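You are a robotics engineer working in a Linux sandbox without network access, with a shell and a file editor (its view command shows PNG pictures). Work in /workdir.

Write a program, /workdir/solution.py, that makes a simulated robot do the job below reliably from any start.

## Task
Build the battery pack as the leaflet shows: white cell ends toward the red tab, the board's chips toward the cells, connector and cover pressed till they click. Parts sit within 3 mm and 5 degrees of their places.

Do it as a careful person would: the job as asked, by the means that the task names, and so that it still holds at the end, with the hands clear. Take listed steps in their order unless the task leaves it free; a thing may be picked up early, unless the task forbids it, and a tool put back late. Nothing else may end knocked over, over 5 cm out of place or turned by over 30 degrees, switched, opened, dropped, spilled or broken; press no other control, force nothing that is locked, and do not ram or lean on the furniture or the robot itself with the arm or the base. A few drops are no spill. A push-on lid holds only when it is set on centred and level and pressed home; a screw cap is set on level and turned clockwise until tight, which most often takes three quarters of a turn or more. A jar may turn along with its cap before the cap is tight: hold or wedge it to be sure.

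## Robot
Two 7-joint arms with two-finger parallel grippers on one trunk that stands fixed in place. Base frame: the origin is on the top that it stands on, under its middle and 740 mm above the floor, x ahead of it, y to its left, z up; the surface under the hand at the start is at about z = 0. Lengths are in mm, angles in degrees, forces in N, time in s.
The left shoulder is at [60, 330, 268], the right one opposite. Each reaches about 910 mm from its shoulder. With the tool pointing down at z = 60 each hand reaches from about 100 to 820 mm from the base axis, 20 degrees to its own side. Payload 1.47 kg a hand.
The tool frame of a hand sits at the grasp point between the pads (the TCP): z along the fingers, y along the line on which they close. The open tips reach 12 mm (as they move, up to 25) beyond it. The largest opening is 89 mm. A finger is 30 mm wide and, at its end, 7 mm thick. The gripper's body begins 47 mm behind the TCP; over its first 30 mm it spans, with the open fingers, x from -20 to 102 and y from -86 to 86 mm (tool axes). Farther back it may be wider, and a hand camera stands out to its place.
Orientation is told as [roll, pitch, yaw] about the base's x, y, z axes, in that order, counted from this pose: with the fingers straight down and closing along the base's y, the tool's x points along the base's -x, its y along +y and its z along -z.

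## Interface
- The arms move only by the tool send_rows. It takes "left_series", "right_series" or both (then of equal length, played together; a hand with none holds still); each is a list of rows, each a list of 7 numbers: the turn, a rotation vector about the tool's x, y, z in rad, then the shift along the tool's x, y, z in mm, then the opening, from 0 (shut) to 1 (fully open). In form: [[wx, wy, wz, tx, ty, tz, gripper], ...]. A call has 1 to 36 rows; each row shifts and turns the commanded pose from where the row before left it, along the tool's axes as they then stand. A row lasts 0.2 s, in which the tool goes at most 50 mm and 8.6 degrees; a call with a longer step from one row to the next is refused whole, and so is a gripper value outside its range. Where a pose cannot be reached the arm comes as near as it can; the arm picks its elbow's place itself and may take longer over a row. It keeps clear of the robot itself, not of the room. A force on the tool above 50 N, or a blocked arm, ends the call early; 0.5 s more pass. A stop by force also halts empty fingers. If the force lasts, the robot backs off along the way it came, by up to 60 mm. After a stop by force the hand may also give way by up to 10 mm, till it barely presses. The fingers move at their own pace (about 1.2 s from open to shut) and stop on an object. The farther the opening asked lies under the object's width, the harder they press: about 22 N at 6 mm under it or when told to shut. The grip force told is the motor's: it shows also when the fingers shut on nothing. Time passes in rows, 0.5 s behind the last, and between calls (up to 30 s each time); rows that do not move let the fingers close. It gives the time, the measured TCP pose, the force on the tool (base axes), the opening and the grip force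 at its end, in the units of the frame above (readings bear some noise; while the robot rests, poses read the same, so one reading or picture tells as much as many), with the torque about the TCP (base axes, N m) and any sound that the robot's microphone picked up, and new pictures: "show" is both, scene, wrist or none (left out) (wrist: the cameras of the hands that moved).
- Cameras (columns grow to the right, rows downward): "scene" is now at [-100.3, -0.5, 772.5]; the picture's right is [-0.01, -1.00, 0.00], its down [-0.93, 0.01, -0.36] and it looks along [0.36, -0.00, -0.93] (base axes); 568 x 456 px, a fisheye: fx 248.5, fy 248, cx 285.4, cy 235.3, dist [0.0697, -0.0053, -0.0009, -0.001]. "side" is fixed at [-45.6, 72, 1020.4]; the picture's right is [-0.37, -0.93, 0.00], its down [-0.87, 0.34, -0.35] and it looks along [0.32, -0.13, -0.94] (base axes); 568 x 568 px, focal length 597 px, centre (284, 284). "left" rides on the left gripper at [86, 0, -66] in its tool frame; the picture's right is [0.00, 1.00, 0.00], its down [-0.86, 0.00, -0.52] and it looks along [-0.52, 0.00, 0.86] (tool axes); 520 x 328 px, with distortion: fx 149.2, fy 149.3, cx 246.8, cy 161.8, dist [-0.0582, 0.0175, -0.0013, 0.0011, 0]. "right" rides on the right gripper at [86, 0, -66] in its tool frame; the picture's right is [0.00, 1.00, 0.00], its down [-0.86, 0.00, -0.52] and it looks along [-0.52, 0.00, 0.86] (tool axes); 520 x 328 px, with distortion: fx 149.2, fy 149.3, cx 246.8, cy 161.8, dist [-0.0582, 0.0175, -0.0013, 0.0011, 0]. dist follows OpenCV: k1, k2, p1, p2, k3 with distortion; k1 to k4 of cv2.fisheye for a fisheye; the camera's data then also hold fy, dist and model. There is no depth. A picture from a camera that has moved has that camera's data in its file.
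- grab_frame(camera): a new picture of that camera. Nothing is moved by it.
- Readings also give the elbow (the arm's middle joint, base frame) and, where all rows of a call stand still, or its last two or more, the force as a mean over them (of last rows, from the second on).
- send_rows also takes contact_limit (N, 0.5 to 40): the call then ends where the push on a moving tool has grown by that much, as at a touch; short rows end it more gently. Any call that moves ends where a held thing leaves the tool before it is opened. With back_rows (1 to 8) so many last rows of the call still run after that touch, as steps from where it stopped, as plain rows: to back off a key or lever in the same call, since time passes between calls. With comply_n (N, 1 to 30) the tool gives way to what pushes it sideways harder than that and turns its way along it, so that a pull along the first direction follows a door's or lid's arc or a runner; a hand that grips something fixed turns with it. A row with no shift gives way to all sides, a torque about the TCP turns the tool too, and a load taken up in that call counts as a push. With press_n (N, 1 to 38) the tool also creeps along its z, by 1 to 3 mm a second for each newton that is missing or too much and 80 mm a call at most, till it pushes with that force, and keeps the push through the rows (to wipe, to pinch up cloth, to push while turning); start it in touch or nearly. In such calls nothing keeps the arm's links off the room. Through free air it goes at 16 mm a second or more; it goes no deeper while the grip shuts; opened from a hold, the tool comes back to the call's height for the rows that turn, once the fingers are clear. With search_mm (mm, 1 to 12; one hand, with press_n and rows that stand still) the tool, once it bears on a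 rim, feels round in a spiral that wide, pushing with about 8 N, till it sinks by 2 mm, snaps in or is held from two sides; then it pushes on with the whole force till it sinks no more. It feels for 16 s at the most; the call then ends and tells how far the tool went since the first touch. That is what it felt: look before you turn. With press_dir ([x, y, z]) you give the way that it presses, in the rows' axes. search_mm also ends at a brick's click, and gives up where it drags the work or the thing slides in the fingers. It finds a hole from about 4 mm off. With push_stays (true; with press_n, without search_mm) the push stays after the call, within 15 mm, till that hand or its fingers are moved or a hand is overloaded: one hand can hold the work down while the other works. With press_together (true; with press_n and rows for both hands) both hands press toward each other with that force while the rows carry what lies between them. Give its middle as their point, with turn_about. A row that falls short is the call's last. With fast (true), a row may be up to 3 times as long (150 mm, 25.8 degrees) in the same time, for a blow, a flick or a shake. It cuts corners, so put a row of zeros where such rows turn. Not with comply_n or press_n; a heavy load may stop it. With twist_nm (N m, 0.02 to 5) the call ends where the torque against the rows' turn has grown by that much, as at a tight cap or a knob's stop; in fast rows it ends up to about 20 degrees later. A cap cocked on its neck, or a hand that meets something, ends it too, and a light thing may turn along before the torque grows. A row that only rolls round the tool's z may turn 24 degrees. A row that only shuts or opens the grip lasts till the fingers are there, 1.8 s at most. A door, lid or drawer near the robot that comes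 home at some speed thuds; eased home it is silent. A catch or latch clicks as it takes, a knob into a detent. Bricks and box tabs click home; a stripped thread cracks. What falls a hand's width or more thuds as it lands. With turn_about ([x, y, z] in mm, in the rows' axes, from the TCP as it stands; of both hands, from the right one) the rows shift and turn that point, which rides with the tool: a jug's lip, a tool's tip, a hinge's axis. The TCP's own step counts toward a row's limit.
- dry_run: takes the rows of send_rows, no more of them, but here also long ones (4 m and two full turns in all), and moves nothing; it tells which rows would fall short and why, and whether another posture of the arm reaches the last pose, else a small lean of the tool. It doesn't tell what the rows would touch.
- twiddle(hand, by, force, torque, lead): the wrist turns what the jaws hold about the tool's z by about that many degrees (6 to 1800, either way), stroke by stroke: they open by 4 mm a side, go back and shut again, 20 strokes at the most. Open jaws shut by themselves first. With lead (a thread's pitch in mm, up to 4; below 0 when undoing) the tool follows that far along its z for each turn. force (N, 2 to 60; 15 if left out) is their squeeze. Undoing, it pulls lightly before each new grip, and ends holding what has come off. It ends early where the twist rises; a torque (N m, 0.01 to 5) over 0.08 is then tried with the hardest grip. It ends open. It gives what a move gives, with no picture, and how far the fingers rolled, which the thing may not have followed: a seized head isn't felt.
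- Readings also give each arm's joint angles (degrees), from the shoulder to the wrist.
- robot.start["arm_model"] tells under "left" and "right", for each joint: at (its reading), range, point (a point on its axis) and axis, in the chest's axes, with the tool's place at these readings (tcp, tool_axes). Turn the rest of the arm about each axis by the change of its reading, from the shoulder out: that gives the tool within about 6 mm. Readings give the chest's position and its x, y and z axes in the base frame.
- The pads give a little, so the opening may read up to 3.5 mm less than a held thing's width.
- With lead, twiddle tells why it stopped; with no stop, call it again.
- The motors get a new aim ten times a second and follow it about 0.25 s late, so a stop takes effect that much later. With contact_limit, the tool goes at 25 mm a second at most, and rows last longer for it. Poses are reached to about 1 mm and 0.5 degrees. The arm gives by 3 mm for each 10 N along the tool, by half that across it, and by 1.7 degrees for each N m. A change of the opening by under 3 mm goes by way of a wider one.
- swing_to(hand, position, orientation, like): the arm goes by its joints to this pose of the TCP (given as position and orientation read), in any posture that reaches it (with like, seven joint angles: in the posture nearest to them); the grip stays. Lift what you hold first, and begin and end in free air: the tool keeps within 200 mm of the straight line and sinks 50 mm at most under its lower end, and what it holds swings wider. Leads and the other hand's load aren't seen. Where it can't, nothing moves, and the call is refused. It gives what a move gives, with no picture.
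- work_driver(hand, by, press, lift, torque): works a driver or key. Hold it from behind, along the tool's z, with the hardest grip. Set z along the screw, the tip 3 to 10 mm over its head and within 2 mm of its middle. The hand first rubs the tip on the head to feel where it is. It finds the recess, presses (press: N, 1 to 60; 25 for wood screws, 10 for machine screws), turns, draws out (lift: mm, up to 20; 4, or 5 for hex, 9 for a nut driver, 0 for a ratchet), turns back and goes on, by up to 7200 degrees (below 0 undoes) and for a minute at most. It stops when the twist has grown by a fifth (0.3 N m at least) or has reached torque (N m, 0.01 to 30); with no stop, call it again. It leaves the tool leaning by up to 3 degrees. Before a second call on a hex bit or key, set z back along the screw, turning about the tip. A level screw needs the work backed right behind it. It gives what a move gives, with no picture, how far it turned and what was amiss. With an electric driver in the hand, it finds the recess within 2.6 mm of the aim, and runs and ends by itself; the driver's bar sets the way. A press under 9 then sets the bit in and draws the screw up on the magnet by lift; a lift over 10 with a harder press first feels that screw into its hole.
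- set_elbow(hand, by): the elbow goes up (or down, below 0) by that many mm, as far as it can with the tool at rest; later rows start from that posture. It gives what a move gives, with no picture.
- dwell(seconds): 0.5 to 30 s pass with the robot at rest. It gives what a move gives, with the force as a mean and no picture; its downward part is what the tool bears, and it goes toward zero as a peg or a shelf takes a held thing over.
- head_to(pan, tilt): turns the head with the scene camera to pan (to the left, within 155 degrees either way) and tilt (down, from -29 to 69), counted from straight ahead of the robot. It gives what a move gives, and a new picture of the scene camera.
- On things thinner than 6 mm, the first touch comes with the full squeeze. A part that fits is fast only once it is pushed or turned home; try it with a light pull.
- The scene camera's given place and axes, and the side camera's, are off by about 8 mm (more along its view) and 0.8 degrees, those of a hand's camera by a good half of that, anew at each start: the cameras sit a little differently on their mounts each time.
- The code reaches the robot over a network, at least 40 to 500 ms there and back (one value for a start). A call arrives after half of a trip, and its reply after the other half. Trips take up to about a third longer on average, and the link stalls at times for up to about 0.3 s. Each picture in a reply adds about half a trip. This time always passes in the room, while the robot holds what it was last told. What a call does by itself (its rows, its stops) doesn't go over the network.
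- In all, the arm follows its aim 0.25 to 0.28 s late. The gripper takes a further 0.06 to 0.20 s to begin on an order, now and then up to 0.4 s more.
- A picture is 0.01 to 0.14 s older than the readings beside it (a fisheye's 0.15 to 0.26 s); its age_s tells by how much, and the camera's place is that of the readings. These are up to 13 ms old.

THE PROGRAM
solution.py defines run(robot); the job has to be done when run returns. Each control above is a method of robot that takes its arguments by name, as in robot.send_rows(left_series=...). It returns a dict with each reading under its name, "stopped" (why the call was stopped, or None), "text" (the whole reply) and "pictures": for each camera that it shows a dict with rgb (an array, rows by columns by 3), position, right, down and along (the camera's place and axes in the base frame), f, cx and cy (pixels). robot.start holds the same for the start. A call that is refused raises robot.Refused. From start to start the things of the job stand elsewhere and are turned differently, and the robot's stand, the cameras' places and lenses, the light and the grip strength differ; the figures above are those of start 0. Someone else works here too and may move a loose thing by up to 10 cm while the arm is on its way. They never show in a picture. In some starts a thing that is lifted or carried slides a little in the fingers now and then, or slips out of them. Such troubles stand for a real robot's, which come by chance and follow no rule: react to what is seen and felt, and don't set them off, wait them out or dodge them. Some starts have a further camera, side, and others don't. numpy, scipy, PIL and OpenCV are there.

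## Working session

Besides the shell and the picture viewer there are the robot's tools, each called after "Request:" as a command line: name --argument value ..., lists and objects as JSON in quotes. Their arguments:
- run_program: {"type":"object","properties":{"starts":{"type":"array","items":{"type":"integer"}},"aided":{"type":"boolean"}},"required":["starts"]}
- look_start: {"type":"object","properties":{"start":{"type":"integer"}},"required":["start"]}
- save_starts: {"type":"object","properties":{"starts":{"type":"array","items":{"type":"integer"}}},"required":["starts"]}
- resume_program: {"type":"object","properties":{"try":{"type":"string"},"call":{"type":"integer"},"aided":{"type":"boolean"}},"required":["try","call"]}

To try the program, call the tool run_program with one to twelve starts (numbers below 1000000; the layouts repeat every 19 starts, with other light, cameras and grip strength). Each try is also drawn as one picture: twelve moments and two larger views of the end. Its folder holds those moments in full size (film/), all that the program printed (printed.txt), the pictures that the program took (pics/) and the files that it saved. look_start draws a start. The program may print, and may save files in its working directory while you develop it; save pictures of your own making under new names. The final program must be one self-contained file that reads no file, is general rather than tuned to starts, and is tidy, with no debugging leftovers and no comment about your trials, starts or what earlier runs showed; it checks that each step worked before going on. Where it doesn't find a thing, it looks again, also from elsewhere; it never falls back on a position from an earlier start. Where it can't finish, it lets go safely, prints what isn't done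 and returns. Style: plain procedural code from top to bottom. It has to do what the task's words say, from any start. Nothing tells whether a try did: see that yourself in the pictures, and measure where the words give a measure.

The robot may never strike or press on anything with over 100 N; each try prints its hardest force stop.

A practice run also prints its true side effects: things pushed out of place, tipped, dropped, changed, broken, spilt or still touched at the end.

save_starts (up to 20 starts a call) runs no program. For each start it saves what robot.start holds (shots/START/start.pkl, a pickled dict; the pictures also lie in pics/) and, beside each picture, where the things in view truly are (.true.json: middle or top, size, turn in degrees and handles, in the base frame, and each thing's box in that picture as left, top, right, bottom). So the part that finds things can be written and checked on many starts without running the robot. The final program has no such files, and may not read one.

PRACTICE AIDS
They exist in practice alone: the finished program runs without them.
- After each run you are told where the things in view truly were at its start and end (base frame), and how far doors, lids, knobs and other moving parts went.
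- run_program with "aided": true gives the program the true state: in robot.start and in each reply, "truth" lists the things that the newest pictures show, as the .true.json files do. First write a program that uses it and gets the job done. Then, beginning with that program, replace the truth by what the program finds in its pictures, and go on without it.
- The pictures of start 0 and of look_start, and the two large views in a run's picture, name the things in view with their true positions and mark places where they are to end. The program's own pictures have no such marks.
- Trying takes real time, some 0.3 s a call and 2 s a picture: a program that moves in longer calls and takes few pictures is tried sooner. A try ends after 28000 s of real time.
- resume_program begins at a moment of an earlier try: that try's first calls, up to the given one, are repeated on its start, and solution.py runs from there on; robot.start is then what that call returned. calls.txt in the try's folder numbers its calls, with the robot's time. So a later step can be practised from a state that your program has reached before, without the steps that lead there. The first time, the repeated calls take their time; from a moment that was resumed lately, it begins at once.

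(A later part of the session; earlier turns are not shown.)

```bash
cd /workdir/dev; cat src/c_see.py src/d_plan.py
```

```text
# ---------------------------------------------------------------- pictures

def project(view, points):
    """The column and row at which points are seen."""
    x, y, z = np.moveaxis(apply(inverse(view['pose']), points), -1, 0)
    lens, radius = view['lens'], np.hypot(x, y) + 1e-9
    k = lens['dist']
    if lens['model'] == 'fisheye':
        angle = np.arctan2(radius, z)
        x, y = np.array([x, y]) * angle * np.polyval([*k[::-1], 1], angle ** 2) / radius
    else:
        x, y = np.array([x, y]) / np.maximum(z, radius / 3)
        square = x * x + y * y
        scale = np.polyval([k[4], k[1], k[0], 1], square) + 2 * (k[2] * y + k[3] * x)
        x, y = x * scale + k[3] * square, y * scale + k[2] * square
    return np.stack([lens['f'] * x + lens['cx'], lens['fy'] * y + lens['cy']], -1)


def sample(view, image, points):
    """The values of an image at the places where points are seen."""
    pixels = project(view, points)
    return map_coordinates(image, [pixels[..., 1], pixels[..., 0]], order=1, mode='nearest')


def hidden(view, points, boxes=()):
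    """Whether lines of sight miss the picture or the table, or meet the robot or one of the boxes."""
    eye, pixels = view['pose'][:3, 3], project(view, points)
    rays = (points - eye) / np.linalg.norm(points - eye, axis=-1, keepdims=True) + 1e-9
    ground = eye[:2] - rays[..., :2] * eye[2] / np.minimum(rays[..., 2:], -1e-3)
    out = np.any((pixels < 3) | (pixels > np.array(view['rgb'].shape[1::-1]) - 4), -1)
    out |= np.any((ground < (ROOM['back'], ROOM['right'])) | (ground > (ROOM['front'], ROOM['left'])), -1)
    for *centre, radius in view['spheres']:
        out |= rays @ (centre - eye) > math.sqrt(max(np.sum((centre - eye) ** 2) - radius ** 2, 0))
    for pose, size in [*view['boxes'], *boxes]:
        local, start = rays @ pose[:3, :3], (pose[:3, 3] - eye) @ pose[:3, :3]
        half = np.sign(local) * np.array(size) / 2
        out |= np.maximum(((start - half) / local).max(-1), 0) < ((start + half) / local).min(-1)
    return out


def table_grid(xs, ys, z=0.):
    return np.stack(np.broadcast_arrays(np.array(xs)[:, None], np.array(ys), z), -1).astype(float)


def ramp(values, low, high):
    return np.clip((values - low) / (high - low), 0, 1)


def colour_layers(view):
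    """For each colour, how sure it is that a pixel has it. Colours are judged against that of the table.

    Violet stands apart from the rest: it is what tells the board from the table even where it gleams.
    """
    red, green, blue = np.moveaxis(np.log(cv2.GaussianBlur(view['rgb'], (0, 0), 0.6) + 8), -1, 0)
    tints = np.array([blue - red, green - (red + blue) / 2, (red + green + blue) / 3])
    points = table_grid(range(-50, 500, 15), range(-500, 500, 15))
    points = points[~hidden(view, points)]
    if len(points) > 150:
        values = np.array([sample(view, tint, points) for tint in tints])
        TINT[view['camera']] = np.median(values[:, values[0] > np.percentile(values[0], 75) - 0.2], 1)
    blueness, greenness, light = tints - TINT[view['camera']][:, None, None]
    layers = {'green': ramp(greenness, 0.12, 0.28), 'red': ramp(-blueness, 0.7, 1.0) * ramp(-greenness, 0.1, 0.25),
              'navy': ramp(blueness, 0.15, 0.35) * ramp(-light, 0.2, 0.5)}
    rest = np.clip(1 - sum(layers.values()), 0, 1)
    grey = rest * np.maximum(ramp(-blueness, 0.15, 0.3), ramp(-light, 1.0, 1.3))
    layers.update(table=rest - grey, pale=grey * ramp(light, -0.6, -0.25), dark=grey * ramp(-light, 0.25, 0.6))
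    violet = ramp(blueness / 2 - greenness, 0.03, 0.07)
    return {**layers, 'violet': violet, 'other': 1 - violet}


def view_of(camera, picture):
    """A picture with what is needed to measure in it: the camera's pose, what blocks its sight, the colours."""
    spheres = [(SHOULDER[0], side * SHOULDER[1], z, 70) for side in (1, -1) for z in range(0, 280, 45)]
    spheres += [(x, side * SHOULDER[1], z, radius) for side in (1, -1) for x, z, radius in ((-15, 20, 35), (60, 300, 90))]
    spheres += [(-z / 8, 0, z, 62 if z < 150 else 45) for z in range(0, 400, 50)]
    boxes = []
    for hand in HANDS:
        centres, radii = arm_spheres(hand, posture_of(hand), width(hand))
        count = len(ARM_SPHERES) - 3 if hand == camera else len(radii)
        spheres += [(*centre, radius + 8) for centre, radius in zip(centres[0, :count], radii) if radius > 9]
        tip, half = tip_reach(width(hand)), width(hand) / 2
        boxes += [(tool(hand) @ shift(0, side * (half + y), tip - z), size) for side in (1, -1)
                  for y, z, size in ((5, 20, (34, 14, 44)), (14, 45, (36, 32, 40)), (28, 66, (46, 60, 40)))]
        boxes += [(tool(hand) @ shift(0, 0, -100), (80, 170, 108))]
        if hand in HELD:
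            boxes += [(tool(hand) @ HELD[hand][1], np.add(SIZE[HELD[hand][0]['kind']], 5))]
    given = shift(*picture['position'])
    given[:3, :3] = Rotation.from_matrix(np.array([picture['right'], picture['down'], picture['along']]).T).as_matrix()
    carrier = tool(camera) if camera in HANDS else given
    MOUNT.setdefault(camera, inverse(carrier) @ given)
    view = {'camera': camera, 'carrier': carrier, 'pose': carrier @ MOUNT[camera], 'lens': picture,
            'rgb': picture['rgb'].astype(np.float32), 'spheres': np.array(spheres), 'boxes': boxes}
    view['layers'] = colour_layers(view)
    return view


# ---------------------------------------------------------------- finding things roughly, by their colours

def layer(view, names):
    return sum(view['layers'][name] for name in names.split())


def stencil(patches, yaw, offsets):
    """The weights that each patch of a pattern, and the rim around them all, gives to a map of the table."""
    points, step = table_grid(offsets, offsets), offsets[1] - offsets[0]
    gaps = [box_gap(points, turn('z', yaw) @ shift(x, y), (length, breadth, 999))
            for _, _, x, y, length, breadth in patches]
    areas = [np.clip(0.5 - gap / step, 0, 1) for gap in gaps] + [np.abs(np.min(gaps, 0) - 10) < 5]
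    return [(area / area.sum()).astype(np.float32) for area in areas]


def matches(view, kind, centre, radius, boxes):
    """Where a picture's colours fit the look of a kind of thing, the best place first.

    Each match has a score from -1 to 1, a pose, and whether the picture tells which way round the thing lies.
    """
    patches, rim = LOOKS[kind]
    extent = max(math.hypot(abs(x) + length / 2, abs(y) + breadth / 2) for *_, x, y, length, breadth in patches)
    step = 4 if extent > 70 else 2
    reach = int((extent + 15) / step)
    offsets = np.arange(-reach, reach + 1) * step
    ends = np.clip(np.add(centre, [[-radius], [radius]]), (ROOM['back'], ROOM['right']), (ROOM['front'], ROOM['left']))
    points = table_grid(*(np.arange(low + offsets[0], high + offsets[-1] + 1, step) for low, high in ends.T),
                        SIZE[kind][2] / 2 + SHOWN.get(kind, 0))
    seen = ~hidden(view, points, boxes) / sum(weight for _, weight, *_ in [*patches, rim])
    maps = [(weight * (2 * sample(view, layer(view, names), points) - 1) * seen).astype(np.float32)
            for names, weight, *_ in [*patches, rim]]
    yaws = np.arange(-8, 9, 4) if kind == 'leaflet' else np.arange(0, 360, 4 if extent > 50 else 12)
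    scores = np.array([sum(cv2.matchTemplate(colour, area, cv2.TM_CCORR)
                           for colour, area in zip(maps, stencil(patches, yaw, offsets))) for yaw in yaws])
    best, places, found = scores.max(0), points[reach:-reach, reach:-reach], []
    while best.max() > 0.3 and len(found) < (8 if kind == 'cell' else 3):
        i, j = np.unravel_index(np.argmax(best), best.shape)
        k = np.argmax(scores[:, i, j])
        pose = level(*places[i, j, :2], SIZE[kind][2] / 2, yaws[k])
        found.append((best[i, j], pose, best[i, j] > scores[k - len(yaws) // 2, i, j] + 0.06))
        best[box_gap(places, pose, SIZE[kind]) < 5] = -1
    return found


# ---------------------------------------------------------------- placing things exactly, by their outlines

def box_corners(pose, size):
    return apply(pose, np.array(list(itertools.product((-0.5, 0.5), repeat=3))) * size)


def outline(eye, corners):
    """Points on the outline of a convex solid as it is seen from an eye, and the outward directions there."""
    hull = ConvexHull(np.vstack([corners, eye]))
    points, normals = [np.zeros((0, 3))], [np.zeros((0, 3))]
    for face, normal in zip(hull.simplices, hull.equations[:, :3]):
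        ends = corners[face[face < len(corners)]]
        if len(ends) == 2:
            points.append(np.linspace(*ends, max(int(math.dist(*ends) / 1.5), 3) + 2)[1:-1])
            normals.append(np.tile(normal, (len(points[-1]), 1)))
    return np.vstack(points), np.vstack(normals)


def sleeve_outline(eye, pose):
    """The same for the green sleeve of a cell: its two flanks and the near halves of its two rims."""
    _, y, z = apply(inverse(pose), eye)
    around = np.r_[np.repeat((-1, 1), 30), np.tile(np.linspace(-0.6, 0.6, 12), 2)]
    angles = math.atan2(z, y) + around * math.acos(min(9 / math.hypot(y, z), 1))
    along = np.r_[np.tile(np.linspace(-30, 18, 30), 2), np.repeat((-32.5, 20.5), 12)]
    radial = np.c_[0 * angles, np.cos(angles), np.sin(angles)]
    points, normals = apply(pose, 9 * radial + np.outer(along, (1, 0, 0))), radial @ pose[:3, :3].T
    rims = np.cross(np.cross(np.outer(along[60:], pose[:3, 0]), normals[60:]), points[60:] - eye)
    normals[60:] = rims / np.linalg.norm(rims, axis=1, keepdims=True)
    return points, normals


def edge_marks(view, thing, reach, boxes):
    """Points of a thing's outline, each with the plane through the camera in which the picture shows it.

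    The planes are scaled so that a point's distance from its plane comes out in pixels; NaN where no edge shows.
    """
    pose, eye, cell = thing['pose'], view['pose'][:3, 3], thing['kind'] == 'cell'
    own, points, normals = boxes_of(thing), [], []
    if thing['kind'] in SHOWN:
        own = [(pose @ shift(z=SHOWN[thing['kind']]), (*SIZE[thing['kind']][:2], 0.1))]
    for i, box in enumerate(own[:2 if thing['kind'] == 'shell' else 1]):
        point, normal = sleeve_outline(eye, pose) if cell else outline(eye, box_corners(*box))
        free = ~hidden(view, point, [(at, np.add(size, 3)) for at, size in own[:i] + own[i + 1:]] + boxes)
        points, normals = points + list(point[free]), normals + list(normal[free])
    if len(points) < 10:
        return np.zeros((0, 3)), np.zeros((0, 3))
    points, normals = np.array(points), np.array(normals)
    pixel = 1 / np.linalg.norm(project(view, points + normals) - project(view, points), axis=1)[:, None]
    reach = np.maximum(reach / pixel, 1.5)
    offsets = np.arange(-int(reach.max()) - 3, int(reach.max()) + 3.1, 0.25)
    line = points[:, None] + (offsets * pixel)[..., None] * normals[:, None]
    mix, beyond = EDGES.get(part_of(thing), ((-1, 0, 1), 'table navy'))
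    shade = gaussian_filter1d(sample(view, view['rgb'] @ mix, line), 2, order=1)
    behind = sample(view, layer(view, beyond), line)
    change = np.roll(behind, -9, 1) - np.roll(behind, 9, 1)
    peaks = (shade > np.roll(shade, 1, 1)) & (shade >= np.roll(shade, -1, 1)) & (change > 0.25) & (abs(offsets) < reach)
    row, best = np.arange(len(points)), np.argmax(peaks * shade, 1).clip(1, len(offsets) - 2)
    before, peak, after = (shade[row, best + i] for i in (-1, 0, 1))
    offset = offsets[best] + 0.125 * (before - after) / np.minimum(before - 2 * peak + after, -1e-9)
    offset[~peaks[row, best]] = np.nan
    rays = points - eye
    planes = normals / pixel - offset[:, None] * rays / np.sum(rays ** 2, 1)[:, None]
    return apply(inverse(pose), points), planes @ view['pose'][:3, :3]


def fit(views, thing, reaches, calibrate=False):
    """Shift and turn a thing on the table till its outline fits the pictures; the camera's mount, too, if asked.

    Tells for each picture the share of the outline that fits, and how many points hold the less certain direction.
    """
    def errors(change):
        change = np.r_[change, np.zeros(10 - len(change))]
        pose, mount = thing['pose'] @ level(*change[:2], 0, change[2]), twist(change[3:6], change[6:9])
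        return [np.sum(apply(inverse(view['pose'] @ mount) @ pose, points) * planes, 1) + change[9]
                for view, (points, planes) in zip(views, marks)]

    boxes = screens(thing['kind'])
    for reach in reaches:
        marks = [edge_marks(view, thing, reach, boxes) for view in views]
        shown = np.isfinite(np.concatenate(errors([])))
        if shown.sum() < 10:
            return [0] * len(views), 0
        change = least_squares(lambda change: np.r_[np.concatenate(errors(change))[shown], change / 10],
                               np.zeros(10 if calibrate else 3), loss='cauchy', f_scale=0.25 + reach / 10).x
        fitting = [np.abs(error) < 0.8 for error in errors(change)]
        thing['pose'] = thing['pose'] @ level(*change[:2], 0, change[2])
        for view in views if calibrate else ():
            view['pose'] = view['pose'] @ twist(change[3:6], change[6:9])
    normals = np.vstack([planes[fits] @ view['pose'][:2, :3].T for view, (_, planes), fits in zip(views, marks, fitting)])
    normals /= np.linalg.norm(normals, axis=1, keepdims=True)
    return [(fits.sum() + 3) / (len(fits) + 3) for fits in fitting], np.linalg.eigvalsh(normals.T @ normals)[0]


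# ---------------------------------------------------------------- keeping track of things

def forget(thing):
    THINGS[:] = [other for other in THINGS if other is not thing]


def screens(kind):
    """The boxes of what may hide a kind of thing or be mistaken for it; not of the things against which it shows."""
    boxes = []
    for thing in THINGS:
        own = boxes_of(thing) if thing['kind'] != kind else []
        if thing['kind'] in SHOWS_ON.get(kind, ()):
            own = [box for box in own if box[1] is SIZE[kind.split()[-1]]]
            if thing['kind'] in PALE and kind in ('stray plate', 'stray connector'):
                own.append((thing['pose'] @ shift(*PALE[thing['kind']][0]), PALE[thing['kind']][1]))
        boxes += own
    return [(pose, np.add(size, 3)) for pose, size in boxes]


def laid_down(view, kind, pose):
    """Slide a sighting along the line of sight till it rests on what lies there; a cell sinks into the shell."""
    eye, place = view['pose'][:3, 3], pose[:3, 3]
    tops = [7 if (kind, thing['kind']) == ('cell', 'shell') else SIZE[thing['kind']][2] for thing in THINGS
            if kind not in FIXTURES and thing['kind'] in FIXTURES
            and box_gap(place, thing['pose'], (*SIZE[thing['kind']][:2], 99)) < 0]
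    height = max(tops, default=0) + SIZE[kind][2] / 2
    return shift(*(eye - place) * (height - place[2]) / (eye[2] - place[2])) @ pose


def track(views, thing, reaches=(8, 4, 1), least=0.5, firmness=2):
    """Fit a thing's outline near its known pose. Tells whether that worked; if not, the pose stays."""
    trial = dict(thing)
< truncated lines 268-276 >
..."""How much the place of a cell's cap looks like one: pale, and lighter than what is beside it."""
    facing = pose @ turn('x', heading(apply(inverse(pose), view['pose'][:3, 3])[1:]) - 90)
    cap = apply(facing, table_grid((24, 27, 30), (-6, -3, 0, 3, 6), 8))
    beside = apply(facing, table_grid((24, 27, 30), (-12, 12)))
    light = np.log(view['rgb'].mean(-1) + 8)
    score = sample(view, light + 2 * layer(view, 'pale'), cap).mean() - sample(view, light, beside).mean()
    ground = sample(view, layer(view, 'pale'), apply(facing, table_grid((-15, 0, 10), (-14, 14)))).mean()
    return 1 + ground if hidden(view, cap).any() else score


def sightings(view, kind, centre, radius):
    """The things of a kind that a picture shows about a place, each with whether it could be placed exactly."""
    found, small = [], kind == 'connector'
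    for score, pose, decided in matches(view, kind, centre, radius, screens(kind)):
        known = min(of_kind(kind), key=lambda thing: apart(thing['pose'], pose), default=None)
        if known and not decided and kind != 'cell' and known['pose'][:3, 0] @ pose[:3, 0] < 0:
            pose = pose @ turn('z', 180)
        thing = {'kind': kind, 'pose': laid_down(view, kind, pose), 'rough': True}
        fitted = track([view], thing, (16, 8, 4, 1) if kind in FIXTURES else (8, 4, 1), 0.85 if small else 0.5)
        reverse = thing['pose'] @ level(-12, 0, 0, 180)
        if kind == 'cell' and cap_score(view, reverse) > cap_score(view, thing['pose']):
            thing['pose'] = reverse
        sure = fitted and score > 0.75 if small else fitted or score > 0.65
        if sure and not any(overlap(thing, other) for other, _ in found):
            found.append((thing, fitted))
        if found and kind != 'cell':
            break
    return found


def overlap(thing, other):
    return box_gap(other['pose'][:3, 3], thing['pose'], np.add(SIZE[thing['kind']], (0, 10, 99))) < 0


def notice(view, kind, centre, radius):
    """Bring what is known of a kind of thing in line with a picture."""
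    stale = of_kind(kind)
    if stale and kind != 'cell' and view['camera'] in HANDS:
        if track([view], stale[0], (32, 16, 8, 4, 1) if stale[0]['rough'] and kind in FIXTURES else (8, 4, 1), 0.75):
            return
    for sighting, fitted in sightings(view, kind, centre, radius):
        same = [thing for thing in stale if kind != 'cell' or overlap(sighting, thing)]
        stale = [thing for thing in stale if not any(thing is other for other in same)]
        for twin in same[1:]:
            forget(twin)
        if not same:
            THINGS.append(sighting)
        elif fitted or same[0]['rough'] or not overlap(sighting, same[0]):
            same[0].update(sighting)
    for thing in stale:
        points = apply(thing['pose'], np.linspace((-0.5, 0, 0), (0.5, 0, 0), 7) * SIZE[kind])
        if math.dist(thing['pose'][:2, 3], centre) < radius - 15 and not hidden(view, points, screens(kind)).any():
            forget(thing)


def plates_on(view, holder):
    """Matches for a plate that fell on the holder: steel is a little bluer than the holder, or it gleams."""
    points = apply(holder['pose'], table_grid(range(-75, 76, 5), range(-45, 30, 5), 2))
    points = points[~hidden(view, points)]
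    if len(points) < 100:
        return []
    red, green, blue = np.moveaxis(np.log(cv2.GaussianBlur(view['rgb'], (0, 0), 0.7) + 8), -1, 0)
    blueness, light = (tint - np.median(sample(view, tint, points)) for tint in (blue - red, green))
    steel = np.maximum(ramp(blueness, 0.004, 0.014), ramp(light, 0.15, 0.3))
    inside = cv2.erode(layer(view, 'pale dark'), np.ones((5, 5)))
    layers = {**dict.fromkeys(view['layers'], 0 * steel), 'pale': steel * inside, 'table': 0.6 - (steel - 0.4) * inside}
    boxes = [(pose, np.add(size, 3)) for pose, size in boxes_of(holder)[1 + len(SLOTS):]]
    return matches({**view, 'layers': layers}, 'stray plate', holder['pose'][:2, 3], 100, boxes)


def marks_on(view, pose, length):
    """How strongly the brightness varies along a line."""
    line = apply(pose, table_grid(np.arange(-length / 2, length / 2, 0.5), (-1, 0, 1)))
    light = np.log(sample(view, view['rgb'].mean(-1), line).mean(1) + 8)
    return np.std(light - gaussian_filter1d(light, length / 4))


def measure_table(view):
    """Find the table's edges, erring inward; walls stand along the right one and the front one."""
    xs, ys = np.arange(-400, 1000, 4), np.arange(-1000, 1000, 4)
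    points = table_grid(xs, ys)
    blue = (sample(view, layer(view, 'table'), points) > 0.5) & ~hidden(view, points)
    blue = cv2.morphologyEx(blue.astype(np.uint8), cv2.MORPH_OPEN, np.ones((9, 9), np.uint8))
    xs, ys = xs[blue.sum(1) > 25], ys[blue.sum(0) > 20]
    ROOM.update(back=xs[0] + 20, front=xs[-1] - 20, right=ys[0] + 20, left=ys[-1] - 20)


# ---------------------------------------------------------------- planning

def approach(hand, pose, opening, skip=(), load=None):
    """The cost of coming down on a tool pose and the posture above it; None if it cannot be done."""
    spheres = hand_spheres(opening)
    points, radii = apply(pose, spheres[:, :3]), spheres[:, 3]
    if min(room_gap(points, radii).min(), body_gap(points, radii).min(), table_gap(points, radii, skip).min() + 1) < 0:
        return None
    postures = postures_for(hand, pose)
    postures = postures[in_range(postures)]
    postures = postures[np.argsort(strain(hand, postures))]
    for batch in (postures[:3], postures[3:40]):
        if not len(batch):
            break
        gaps = gaps_of(hand, batch, opening, load, skip=skip)
        costs = strain(hand, batch) + np.maximum((15, 35, 0.8) - gaps, 0) @ (0.4, 0.25, 5)
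        costs[np.any(gaps < (0, 0, -1), 1)] = np.inf
        for i in np.argsort(costs)[:3]:
            if costs[i] == np.inf or (len(batch) == 3 and gaps[i, 1] < 10):
                break
            above = nearest_posture(hand, at_height(pose, max(HOVER, pose[2, 3])), batch[i])
            if above is not None and np.abs(above - batch[i]).max() < 25 and barred(hand, above) < 2:
                if np.all(gaps_of(hand, above, opening)[0, :2] > 0):
                    return costs[i] + 4 * barred(hand, above), above
    return None


def grip_of(kind, across, height, opening, lean=0, along=0, roll=0):
    """A grip from above: the tool's pose in the thing's frame, and that pose as it counts at the seat.

    A leaning hand grips higher, so that its fingers' corners stay clear; a cell may be turned upright afterwards.
    """
    spare, slant = 5 if kind in ('cell', 'connector') else 0, math.radians(abs(lean))
    start = turn('z', across) @ shift(x=along)
    end = shift(z=height + max(15 * math.sin(slant) - spare, 0) / math.cos(slant)) @ DOWN
    pose = start @ turn('x', roll) @ turn('y', lean) @ end
    return {'pose': pose, 'seated': start @ end if kind == 'cell' else pose, 'opening': opening,
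            'cost': abs(lean) / (8 if spare else 3) + abs(along) / 12 + abs(roll) / 5}


def fitting_grips(kind, leans=(0,)):
    """The grips with which a part can go to its seat."""
    across, height, opening = GRIP[kind][:3]
    return [grip_of(kind, across + flip, height, opening, lean) for lean in leans for flip in (0, 180)]


def pinches(kind, across, along, lean=30, spare=14):
    """Grips with the corners of the leaning fingers, down at the level on which a part lies.

    Each tells the turn about the part's length that sets it upright with its top away from the hand.
    """
    gap = SIZE[kind][0 if across else 1] if spare else 0
    corner = shift(along) @ turn('y', lean) @ DOWN @ shift(math.copysign(15, lean), 0, -tip_reach(gap))
    return [{'pose': shift(z=-SIZE[kind][2] / 2 - 0.5) @ turn('z', angle) @ corner @ turn('z', flip), 'upright': angle,
             'opening': gap + spare, 'shut': gap - 8, 'cost': flip / 90 + max(lean - 30, 0) / 8 + abs(along) / 10}
            for angle in (across, across - 180) for flip in (0, 180)]


def low_way(kind, pose, grips, heights, later):
    """The lowest way to bring the fingers to a stray part such that they stay clear after a later shift and closing."""
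    for height in heights:
        thing = {'kind': kind, 'pose': at_height(pose, height + SIZE[kind][2] / 2)}
        for way in pick_ways([thing], grips):
            spheres, tool_pose = hand_spheres(max(way['grip']['shut'], 0)), thing['pose'] @ way['grip']['pose']
            ahead = pose[:3, 0] * np.sign((pose - tool_pose)[:3, 3] @ pose[:3, 0])
            if table_gap(apply(tool_pose, spheres[:, :3]) + later * ahead, spheres[:, 3]).min() > -0.9:
                return {**way, 'ahead': ahead}
    return None


def fetching_grips(kind):
    """The grips with which a part can be put elsewhere on the table."""
    if kind not in GRIP:
        places = [(0, share * SIZE[kind][0]) for share in (0, 0.35, -0.35)] + [(90, 0)] * (kind != 'flat board')
        return [grip for lean in (30, 55) for place in places for grip in pinches(kind, *place, lean)]
    leans = (0, 15, -15, 30, -30)
    grips = fitting_grips(kind, leans)
    if kind in ('connector', 'plate'):
        grips += [grip_of(kind, across, 23, opening, lean) for lean in (*leans, 45, -45, 55, -55)
                  for across, opening in ((0, 26), (180, 26), (90, 52), (-90, 52))]
    if kind == 'cell':
        grips += [grip_of(kind, flip, 21.5, 28, lean, end * (26 - abs(lean) / 3), roll) for flip in (0, 180)
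                  for end in (0, 1, -1) for lean in (0, 20, -20, 40, -40, 55, -55) for roll in (0, 10, -10)]
    return grips


def pick_ways(things, grips):
    """The ways to pick one of these things up, the best first."""
    ways = []
    for thing, hand, grip in itertools.product(things, HANDS, grips):
        found = approach(hand, thing['pose'] @ grip['pose'], grip['opening'], [thing])
        if found:
            cost = found[0] + grip['cost'] + (hand != NOW['hand'])
            ways.append({'thing': thing, 'hand': hand, 'grip': grip, 'above': found[1], 'cost': cost})
    return sorted(ways, key=lambda way: way['cost'])


def seat_way(hand, grip, seat, shell):
    """The best way to bring a part to its seat: the cost, the posture above it, the tool in the shell's frame."""
    kind, middle, yaws = seat
    ways = []
    for yaw in yaws:
        local = level(*middle, yaw) @ grip
        found = approach(hand, shell @ local, GRIP[kind][3], THINGS)
        if found:
            ways.append((*found, local))
    return min(ways, key=lambda way: way[0], default=None)


def direct_way(things, seat, leans=(0,)):
    """The best way for one hand to take one of these things straight to the seat."""
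    best = {'cost': math.inf, 'seat cost': math.inf}
    for way in pick_ways(things, fitting_grips(seat[0], leans)):
        if way['cost'] >= best['cost']:
            break
        found = seat_way(way['hand'], way['grip']['seated'], seat, of_kind('shell')[0]['pose'])
        if found and way['cost'] + found[0] < best['cost']:
            best = {**way, 'cost': way['cost'] + found[0], 'seat cost': found[0]}
    return best


def shell_is_handy(pose):
    """Whether both hands reach the outermost seats of a shell at this pose with ease."""
    for seat, hand in itertools.product((SEATS[0], SEATS[3], SEATS[-2]), HANDS):
        found = seat_way(hand, fitting_grips(seat[0])[0]['pose'], seat, pose)
        if not found or found[0] > 6:
            return False
    return True


def free_spots(thing, margin):
    """Poses on the open table at which a thing has room, the nearest first."""
    size, pose = np.array(SIZE[thing['kind']]), thing['pose']
    rim = np.array([(x, y, 0) for x in np.linspace(-0.5, 0.5, int(size[0] / 20) + 3) * size[0]
                    for y in np.linspace(-0.5, 0.5, 3) * size[1]])
    if thing['kind'] == 'shell':
        rim = np.vstack([rim, [(134, y, 0) for y in (-15, 15)], [(x, 47, 0) for x in (40, 60, 80)]])
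    places = table_grid(range(180, 500, 20), range(-400, 401, 20), size[2] / 2).reshape(-1, 3)
    spots = []
    for yaw in range(-90, 91, 15 if thing['kind'] == 'shell' else 45):
        axes = turn('z', heading(pose[:3, 0]) + yaw)
        points = places[:, None] + apply(axes, rim)
        gaps = np.minimum(room_gap(points, 50), body_gap(points, 70))
        for other in THINGS:
            if other is not thing:
                for box in boxes_of(other):
                    gaps = np.minimum(gaps, box_gap(points, *box))
        spots += [(np.linalg.norm(place - pose[:3, 3]) + abs(yaw), shift(*place) @ axes)
                  for place in places[gaps.min(1) > margin]]
    return [spot for _, spot in sorted(spots, key=lambda pair: pair[0])]


def nearest_way(hand, choices, like):
    """Of some tool poses in free air, each with a cost of its own, the posture that is easiest to take."""
    ways = []
    for cost, pose in choices:
        found = approach(hand, pose, OPENING[hand], load=HELD.get(hand))
        if found and found[0] < 12:
            ways.append((cost + found[0] + np.abs(found[1] - like).max() / 50, found[1]))
    return min(ways, key=lambda way: way[0], default=(0, None))[1]


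def lookout(hand, point, distance):
    """A posture from which the hand's camera sees a point of the table from about this far, or None."""
    choices = []
    for yaw, lean in itertools.product(range(0, 360, 45), (0, 20)):
        pose = level(*point, 0, yaw) @ turn('y', lean) @ DOWN
        pose = pose @ shift(*-(MOUNT[hand][:3, 3] + distance * np.array([-0.34, 0, 0.94])))
        sight = np.linspace(apply(pose, MOUNT[hand][:3, 3]), (*point, 10), 12)
        if pose[2, 3] > 60 and body_gap(sight, np.linspace(25, 0, 12)).min() > 0:
            choices.append((lean / 20, pose))
    return nearest_way(hand, choices, posture_of(hand))


def meeting(giver, held, kind):
    """Where the hands can meet to pass a part on: the giver's posture, the taker's just short of it, and its grip."""
    taker, ways = OTHER[giver], []
    for x, yaw, flip, roll in itertools.product((300, 360), (0, 20, -20), (0, 180), (45, -45, 60, -60)):
        part = level(x, 0, 170, yaw + flip) @ turn('x', roll)
        giving = part @ inverse(held)
        if SIDE[giver] * part[1, 2] > 0 or SIDE[giver] * giving[1, 2] > 0:
            continue
        given = approach(giver, giving, OPENING[giver])
        for grip in fitting_grips(kind) if given else ():
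            taking = approach(taker, part @ grip['pose'] @ shift(z=-70), grip['opening'])
            near = nearest_posture(taker, part @ grip['pose'], taking[1]) if taking else None
            if near is not None and np.abs(near - taking[1]).max() < 35:
                gap = min(gaps_of(taker, near, grip['opening'], other=given[1]).min(), gaps_of(giver, given[1], 0).min())
                ways += [(given[0] + taking[0] + max(30 - gap, 0), (given[1], taking[1]), grip['pose'])] * int(gap > 8)
    if not ways:
        raise Setback('the hands find no place to meet')
    return min(ways, key=lambda way: way[0])[1:]
```

```bash
cd /workdir/dev; sed -n 1,350p src/e_job.py
```

```text
# ---------------------------------------------------------------- looking

def look(hand):
    return view_of(hand, send(hand, np.zeros((1, 6)), show='wrist')['pictures'][hand])


def survey():
    """Look over the table with the head's camera, and measure the table."""
    ROOM.update(back=-400, front=1000, right=-1000, left=1000)
    view = view_of('scene', call('head_to', pan=0, tilt=69)['pictures']['scene'])
    measure_table(view)
    return view


def look_down_on(point):
    """A view of a point of the table from well above, by whichever hand can; None if neither can."""
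    first = NOW['hand'] if HELD else 'left' if point[1] > 0 else 'right'
    for hand in [first] if HELD else [first, OTHER[first]]:
        posture = lookout(hand, point, 280)
        if posture is not None:
            with contextlib.suppress(Setback):
                use(hand)
                travel(hand, posture)
                return look(hand)
    return None


def missing(kind, exact=True):
    """How many things of a kind are not accounted for, or not placed exactly."""
    count = sum(part_of(thing) == kind and not (exact and thing['rough']) for thing in THINGS)
    count += sum(part_of(thing) == kind for thing, _ in HELD.values())
    count += sum(part[0] == kind for load in LOAD.values() for part in load)
    return max(sum(seat[0] == kind for seat in SEATS), 1) - count


def places_to_look(last):
    """Points that cover the table between them, first those about the pose at which a thing was last known."""
    points = [(400, -80), (380, -350), (150, -440), (120, -130), (120, 130), (150, 440), (400, 350), (400, 80)]
    if last is None:
        return points
    near = last[:2, 3]
    points.sort(key=lambda point: math.dist(point, near))
    return [near + offset for offset in ((0, 0), (-80, 0), (0, 100), (0, -100))] + points


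def search(kinds):
    """Look from place to place till nothing of these kinds is missing."""
    for point in places_to_look(LOST[kinds[0]]['pose'] if len(kinds) == 1 and kinds[0] in LOST else None):
        wanted = [kind for kind in kinds if missing(kind) > 0]
        view = look_down_on(point) if wanted else None
        for kind in wanted if view else ():
            notice(view, kind, point, 250)


def the(kind):
    if not of_kind(kind):
        search([kind])
    if not of_kind(kind):
        raise Failure(f'the {kind} is not to be found')
    return of_kind(kind)[0]


def lose_sight(thing):
    """Give up the place of a thing that is not there."""
    forget(thing)
    LOST[part_of(thing)] = thing
    raise Setback(f'the {part_of(thing)} is not where it was last seen')


def look_closely(hand, thing):
    """Place a thing exactly, and what lies next to it. A fixture also has to fit the view that was kept of it."""
    view, kind, place = look(hand), thing['kind'], thing['pose'][:3, 3]
    for other in THINGS:
        if other is not thing and min(box_gap(place, *box) for box in boxes_of(other)) < 80:
            track([view], other, (4, 1))
    if kind in FIXTURES:
        found = track([*thing.get('views', ()), view], thing) or track([view], thing, firmness=15)
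    else:
        notice(view, kind, place[:2], 130)
        found = any(other is thing for other in THINGS) and not thing['rough']
    if not found:
        lose_sight(thing)
    return view


def look_at_whole(hand, thing, like):
    """Go to where the camera sees all of the shell or cover, in a posture like the given one, and place it exactly."""
    stand = at_height(thing['pose'], HOVER)
    choices = [(0, stand @ turn('z', yaw) @ DOWN @ shift(-45)) for yaw in (90, -90)]
    choices += [(3, stand @ turn('z', yaw) @ DOWN @ shift(25, y)) for yaw in (0, 180) for y in (85, -85)]
    posture = nearest_way(hand, choices, like)
    thing['views'] = []
    if posture is not None:
        travel(hand, posture)
        thing['views'] = [look_closely(hand, thing)]


def calibrate(hand):
    """Find how the camera sits on the hand, from pictures of the shell from all sides."""
    make_room()
    use(hand)
    shell, postures = the('shell'), []
    outward = ((330, 0) - shell['pose'][:2, 3]) / 5
    for yaw, x, z, lean, roll in ((90, 45, 78, 0, 0), (45, 0, 130, 20, 0), (0, -30, 78, 0, 0), (315, 0, 90, 0, 20),
                                  (270, 0, 78, 0, 0), (225, 0, 130, 20, 0), (180, -30, 78, 0, 0), (135, 0, 90, 0, -20)):
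        pose = shell['pose'] @ turn('z', yaw) @ shift(x, 0, z - 6) @ turn('y', lean) @ turn('x', roll) @ DOWN
        choices = [(2 * step, shift(*step * outward, 40 * step) @ pose) for step in range(4)]
        posture = nearest_way(hand, choices, PARKED)
        postures += [] if posture is None else [posture]
    views = []
    for posture in sorted(postures, key=lambda posture: -posture[6] * np.sign(posture_of(hand)[6])):
        with contextlib.suppress(Setback):
            travel(hand, posture)
            views.append(look(hand))
    if len(views) < 4:
        raise Setback(f'the {hand} camera got too few pictures of the shell')
    trial = dict(shell)
    shares, hold = fit(views, trial, (18, 12, 6, 3, 1, 1), calibrate=True)
    if min(shares) < 0.55 or hold < 50:
        lose_sight(shell)
    shell.update(pose=trial['pose'], rough=False)
    MOUNT[hand] = inverse(views[0]['carrier']) @ views[0]['pose']
    return views


# ---------------------------------------------------------------- handling

def lower(hand, pose, limit):
    """Go down gently till the pose is reached or something pushes back. Tells how far from it the tool stopped."""
    move(hand, pose, step=3, contact_limit=limit)
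    return apart(tool(hand), pose)


def press(hand, force):
    """Press down with a steady force. Tells the TCP's height then."""
    send(hand, np.zeros((5, 6)), press_n=force)
    AIM[hand] = at_height(AIM[hand], tool(hand)[2, 3] - 0.45 * force)
    return tool(hand)[2, 3]


def grip_and_lift(hand, thing, pose, shut=0):
    """Shut the fingers on a thing that has this pose in the tool frame, and lift it."""
    opening = OPENING[hand]
    set_opening(hand, shut)
    LOAD['holder'] = [slot for slot in LOAD['holder'] if slot is not thing.get('slot')]
    if not max(breadth(thing, pose) - 6, 0.7) < width(hand) < breadth(thing, pose) + 4:
        set_opening(hand, opening)
        lose_sight(thing)
    forget(thing)
    HELD[hand] = thing, pose
    rise(hand, HOVER)
    check_held(hand)


def reach_over(way):
    use(way['hand'])
    set_opening(way['hand'], way['grip']['opening'])
    if way['thing']['kind'] == 'cover':
        look_at_whole(way['hand'], way['thing'], way['above'])
    travel(way['hand'], way['above'])


def reach_down(way):
    pose = way['thing']['pose'] @ way['grip']['pose']
    line_up(way['hand'], shift(z=21) @ pose)
    if lower(way['hand'], pose, 6) > 3:
        BARRED.append((way['hand'], way['above']))
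        raise Setback(f'the fingers did not get down to the {part_of(way["thing"])}')


def pick(way, held_as):
    """Look at a thing from close by, grip it and lift it."""
    hand, thing, grip, before = way['hand'], way['thing'], way['grip'], way['thing']['pose']
    reach_over(way)
    if 'slot' in thing:
        look_closely(hand, the(thing['fixture']))
        thing.update(in_slot(thing['slot'], thing['fixture']))
    else:
        look_closely(hand, thing)
    if apart(before, thing['pose']) > 12 or np.linalg.norm(turn_between(before, thing['pose'])) > 15:
        raise Setback(f'the {part_of(thing)} lies otherwise than it seemed')
    if approach(hand, thing['pose'] @ grip['pose'], grip['opening'], [thing]) is None:
        raise Setback(f'there is no room for the fingers at the {part_of(thing)}')
    reach_down(way)
    x, _, z = (inverse(tool(hand)) @ thing['pose'] @ grip['pose'])[:3, 3]
    grip_and_lift(hand, thing, shift(x, 0, z) @ inverse(grip[held_as]), grip.get('shut', 0))


def check_cell(hand):
    """See at which finger the white end of a held cell is."""
    view, (thing, pose) = look(hand), HELD[hand]
    check_held(hand)
    near = apply(tool(hand) @ pose, [0, 0, 0])
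    near += 9 * (view['pose'][:3, 3] - near) / math.dist(view['pose'][:3, 3], near)
    along = np.outer(np.arange(24, 30), (tool(hand) @ pose)[:3, 0])
    if sample(view, layer(view, 'green'), near + along).sum() > sample(view, layer(view, 'green'), near - along).sum():
        HELD[hand] = thing, pose @ turn('z', 180)


def let_go(hand, opening):
    thing, pose = HELD.pop(hand)
    LOST[part_of(thing)] = {'kind': thing['kind'], 'pose': tool(hand) @ pose, 'upright': thing.get('upright')}
    set_opening(hand, opening)
    return LOST[part_of(thing)]


def spot_way(hand, thing, grip, opening, margin, suits=lambda spot: True):
    """A way to put a thing on a free spot that suits: the posture above it and the tool's pose there, or None."""
    for spot in free_spots(thing, margin)[:400]:
        found = approach(hand, spot @ grip, opening, [thing])
        if found and found[0] < 12 and suits(spot):
            return found[1], spot @ grip
    return None


def set_down(hand, spot, opening):
    """Carry the held thing to a spot and leave it there."""
    travel(hand, spot[0])
    move(hand, shift(z=18) @ spot[1])
    lower(hand, shift(z=-2) @ spot[1], 4)
    check_held(hand)
    thing = let_go(hand, opening)
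    pose = level(*thing['pose'][:2, 3], SIZE[thing['kind']][2] / 2, heading(thing['pose'][:3, 0]))
    if not thing['kind'].startswith('stray'):
        THINGS.append({**thing, 'pose': pose, 'rough': False})
    rise(hand, HOVER)


def put_aside(way, margin, suits=lambda spot: True):
    """Take a thing to a free spot of the table that suits. Tells whether there is one."""
    hand, grip = way['hand'], way['grip']
    spot = spot_way(hand, way['thing'], grip['pose'], grip['opening'], margin, suits)
    if spot:
        pick(way, 'pose')
        set_down(hand, spot, grip['opening'])
    return bool(spot)


def put_away(hand):
    """Lay down whatever the hand holds."""
    thing, pose = HELD[hand]
    thing['pose'], opening = tool(hand) @ pose, min(width(hand) + 12, 88)
    for margin in (30, 8):
        spot = spot_way(hand, thing, inverse(pose), opening, margin)
        if spot:
            return set_down(hand, spot, opening)
    raise Setback(f'there is no room to lay the {thing["kind"]} down')


def make_room():
    """Move the shell out onto the open table if the hands cannot work well where it lies. Tells whether it moved."""
    if shell_is_handy(the('shell')['pose']):
        return False
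    search(LOOSE)
    return any(put_aside(way, 12, shell_is_handy) for way in pick_ways([the('shell')], fetching_grips('shell'))[:3])


# ---------------------------------------------------------------- getting a fallen part back

def hand_over(giver, upright):
    """Pass a part that was picked up lying flat to the other hand, which takes it by its top edge."""
    taker, (thing, held) = OTHER[giver], HELD[giver]
    kind, held = part_of(thing), held @ turn('x', upright)
    postures, grip = meeting(giver, held, kind)
    use(giver)
    set_opening(taker, GRIP[kind][2])
    for hand, posture in zip((giver, taker), postures):
        travel(hand, posture)
    pose = tool(giver) @ held @ grip
    for back in (30, 20):
        AIM[taker] = tool(taker)
        move(taker, pose @ shift(z=-back))
    AIM[taker], free = tool(taker), taker
    if lower(taker, pose, 5) < 3:
        set_opening(taker, 0)
        del HELD[giver]
        HELD[taker], free = ({'kind': kind}, inverse(grip)), giver
        set_opening(giver, width(giver) + 12)
    move(free, AIM[free] @ shift(z=-60), step=8)
    use(OTHER[free])
    check_held(OTHER[free])
    if free == taker:
        put_away(giver)
        raise Setback(f'the other hand did not get to the {kind}')


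def drag(thing):
    """Slide a flat part under a fingertip out of a place that leaves no room for a grip."""
    kind, start = thing['kind'], at_height(thing['pose'], 7)
    way = low_way(kind, start, pinches(kind, 0, 0, 15, 0) + pinches(kind, 90, 0, 15, 0), [SIZE[kind][2] + 0.5], 0)
    for spot in free_spots(thing, 25) if way else ():
        path = np.linspace(start[:3, 3], (*spot[:2, 3], 7), 40)
        if table_gap(path[3:], 0).min() > 6.9:
            reach_over(way)
            reach_down(way)
            press(way['hand'], 4)
            move(way['hand'], shift(*path[-1] - path[0]) @ AIM[way['hand']], step=5, contact_limit=8)
            thing['pose'] = shift(*path[-1] - path[0]) @ start
            return


def pick_flat(thing):
    """Pinch a part that lies flat so that it can be handed over; failing that, put it where there is room."""
    across, along = PINCH[part_of(thing)]
    grips = [grip for grip in pinches(thing['kind'], across, along)
             if not across or thing['upright'] in (None, grip['upright'])]
    for way in pick_ways([thing], grips)[:1]:
        pick(way, 'pose')
        return hand_over(way['hand'], thing['upright'] or way['grip']['upright'])
    if not any(put_aside(way, 45) for way in pick_ways([thing], fetching_grips(thing['kind']))[:2]):
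        forget(thing)
        drag(thing)
        lose_sight(thing)


def look_from(pose, yaws):
    """A close view of a small part, from whichever of these sides a hand can take it; None if there is none."""
    choices = [(0, at_height(pose, HOVER) @ turn('z', yaw) @ DOWN @ shift(-30)) for yaw in yaws]
    for hand in (NOW['hand'], OTHER[NOW['hand']]):
        posture = nearest_way(hand, choices, posture_of(hand))
        if posture is not None:
            use(hand)
            set_opening(hand, max(OPENING[hand], 40))
            travel(hand, posture)
            return look(hand)
    return None


def top_side(view, thing):
    """The turn about its length that sets a flat part upright, by its chips or contacts; None if either will do."""
    if thing['kind'] == 'flat board':
        marks = [marks_on(view, thing['pose'] @ shift(0, y, 1), 90) for y in (3, -3)]
        if marks[1] > max(marks[0], 0.15):
            thing['pose'] = thing['pose'] @ turn('z', 180)
        return -90 if max(marks) > 0.15 else 90
    if thing['kind'] == 'flat connector':
        views = {side: look_from(thing['pose'], [-side]) for side in (90, -90)}
        marks = {side: marks_on(view, thing['pose'] @ shift(y=-side / 11), 28) if view else 0.05
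                 for side, view in views.items()}
        return max(marks, key=marks.get)
    return None


def inspect(kind, pose, overview):
    """Look along a stray part on the table to see whether it stands or lies, and where. Tells whether it is there."""
    view = look_from(pose, (0, 180)) or look_from(pose, (45, 135, 225, 315)) or overview
    found = [(fit([view], thing, (2, 1))[0][0], thing) for stance in ('flat ' + kind, kind)
             for thing, fitted in sightings(view, stance, pose[:2, 3], 30) if fitted]
```

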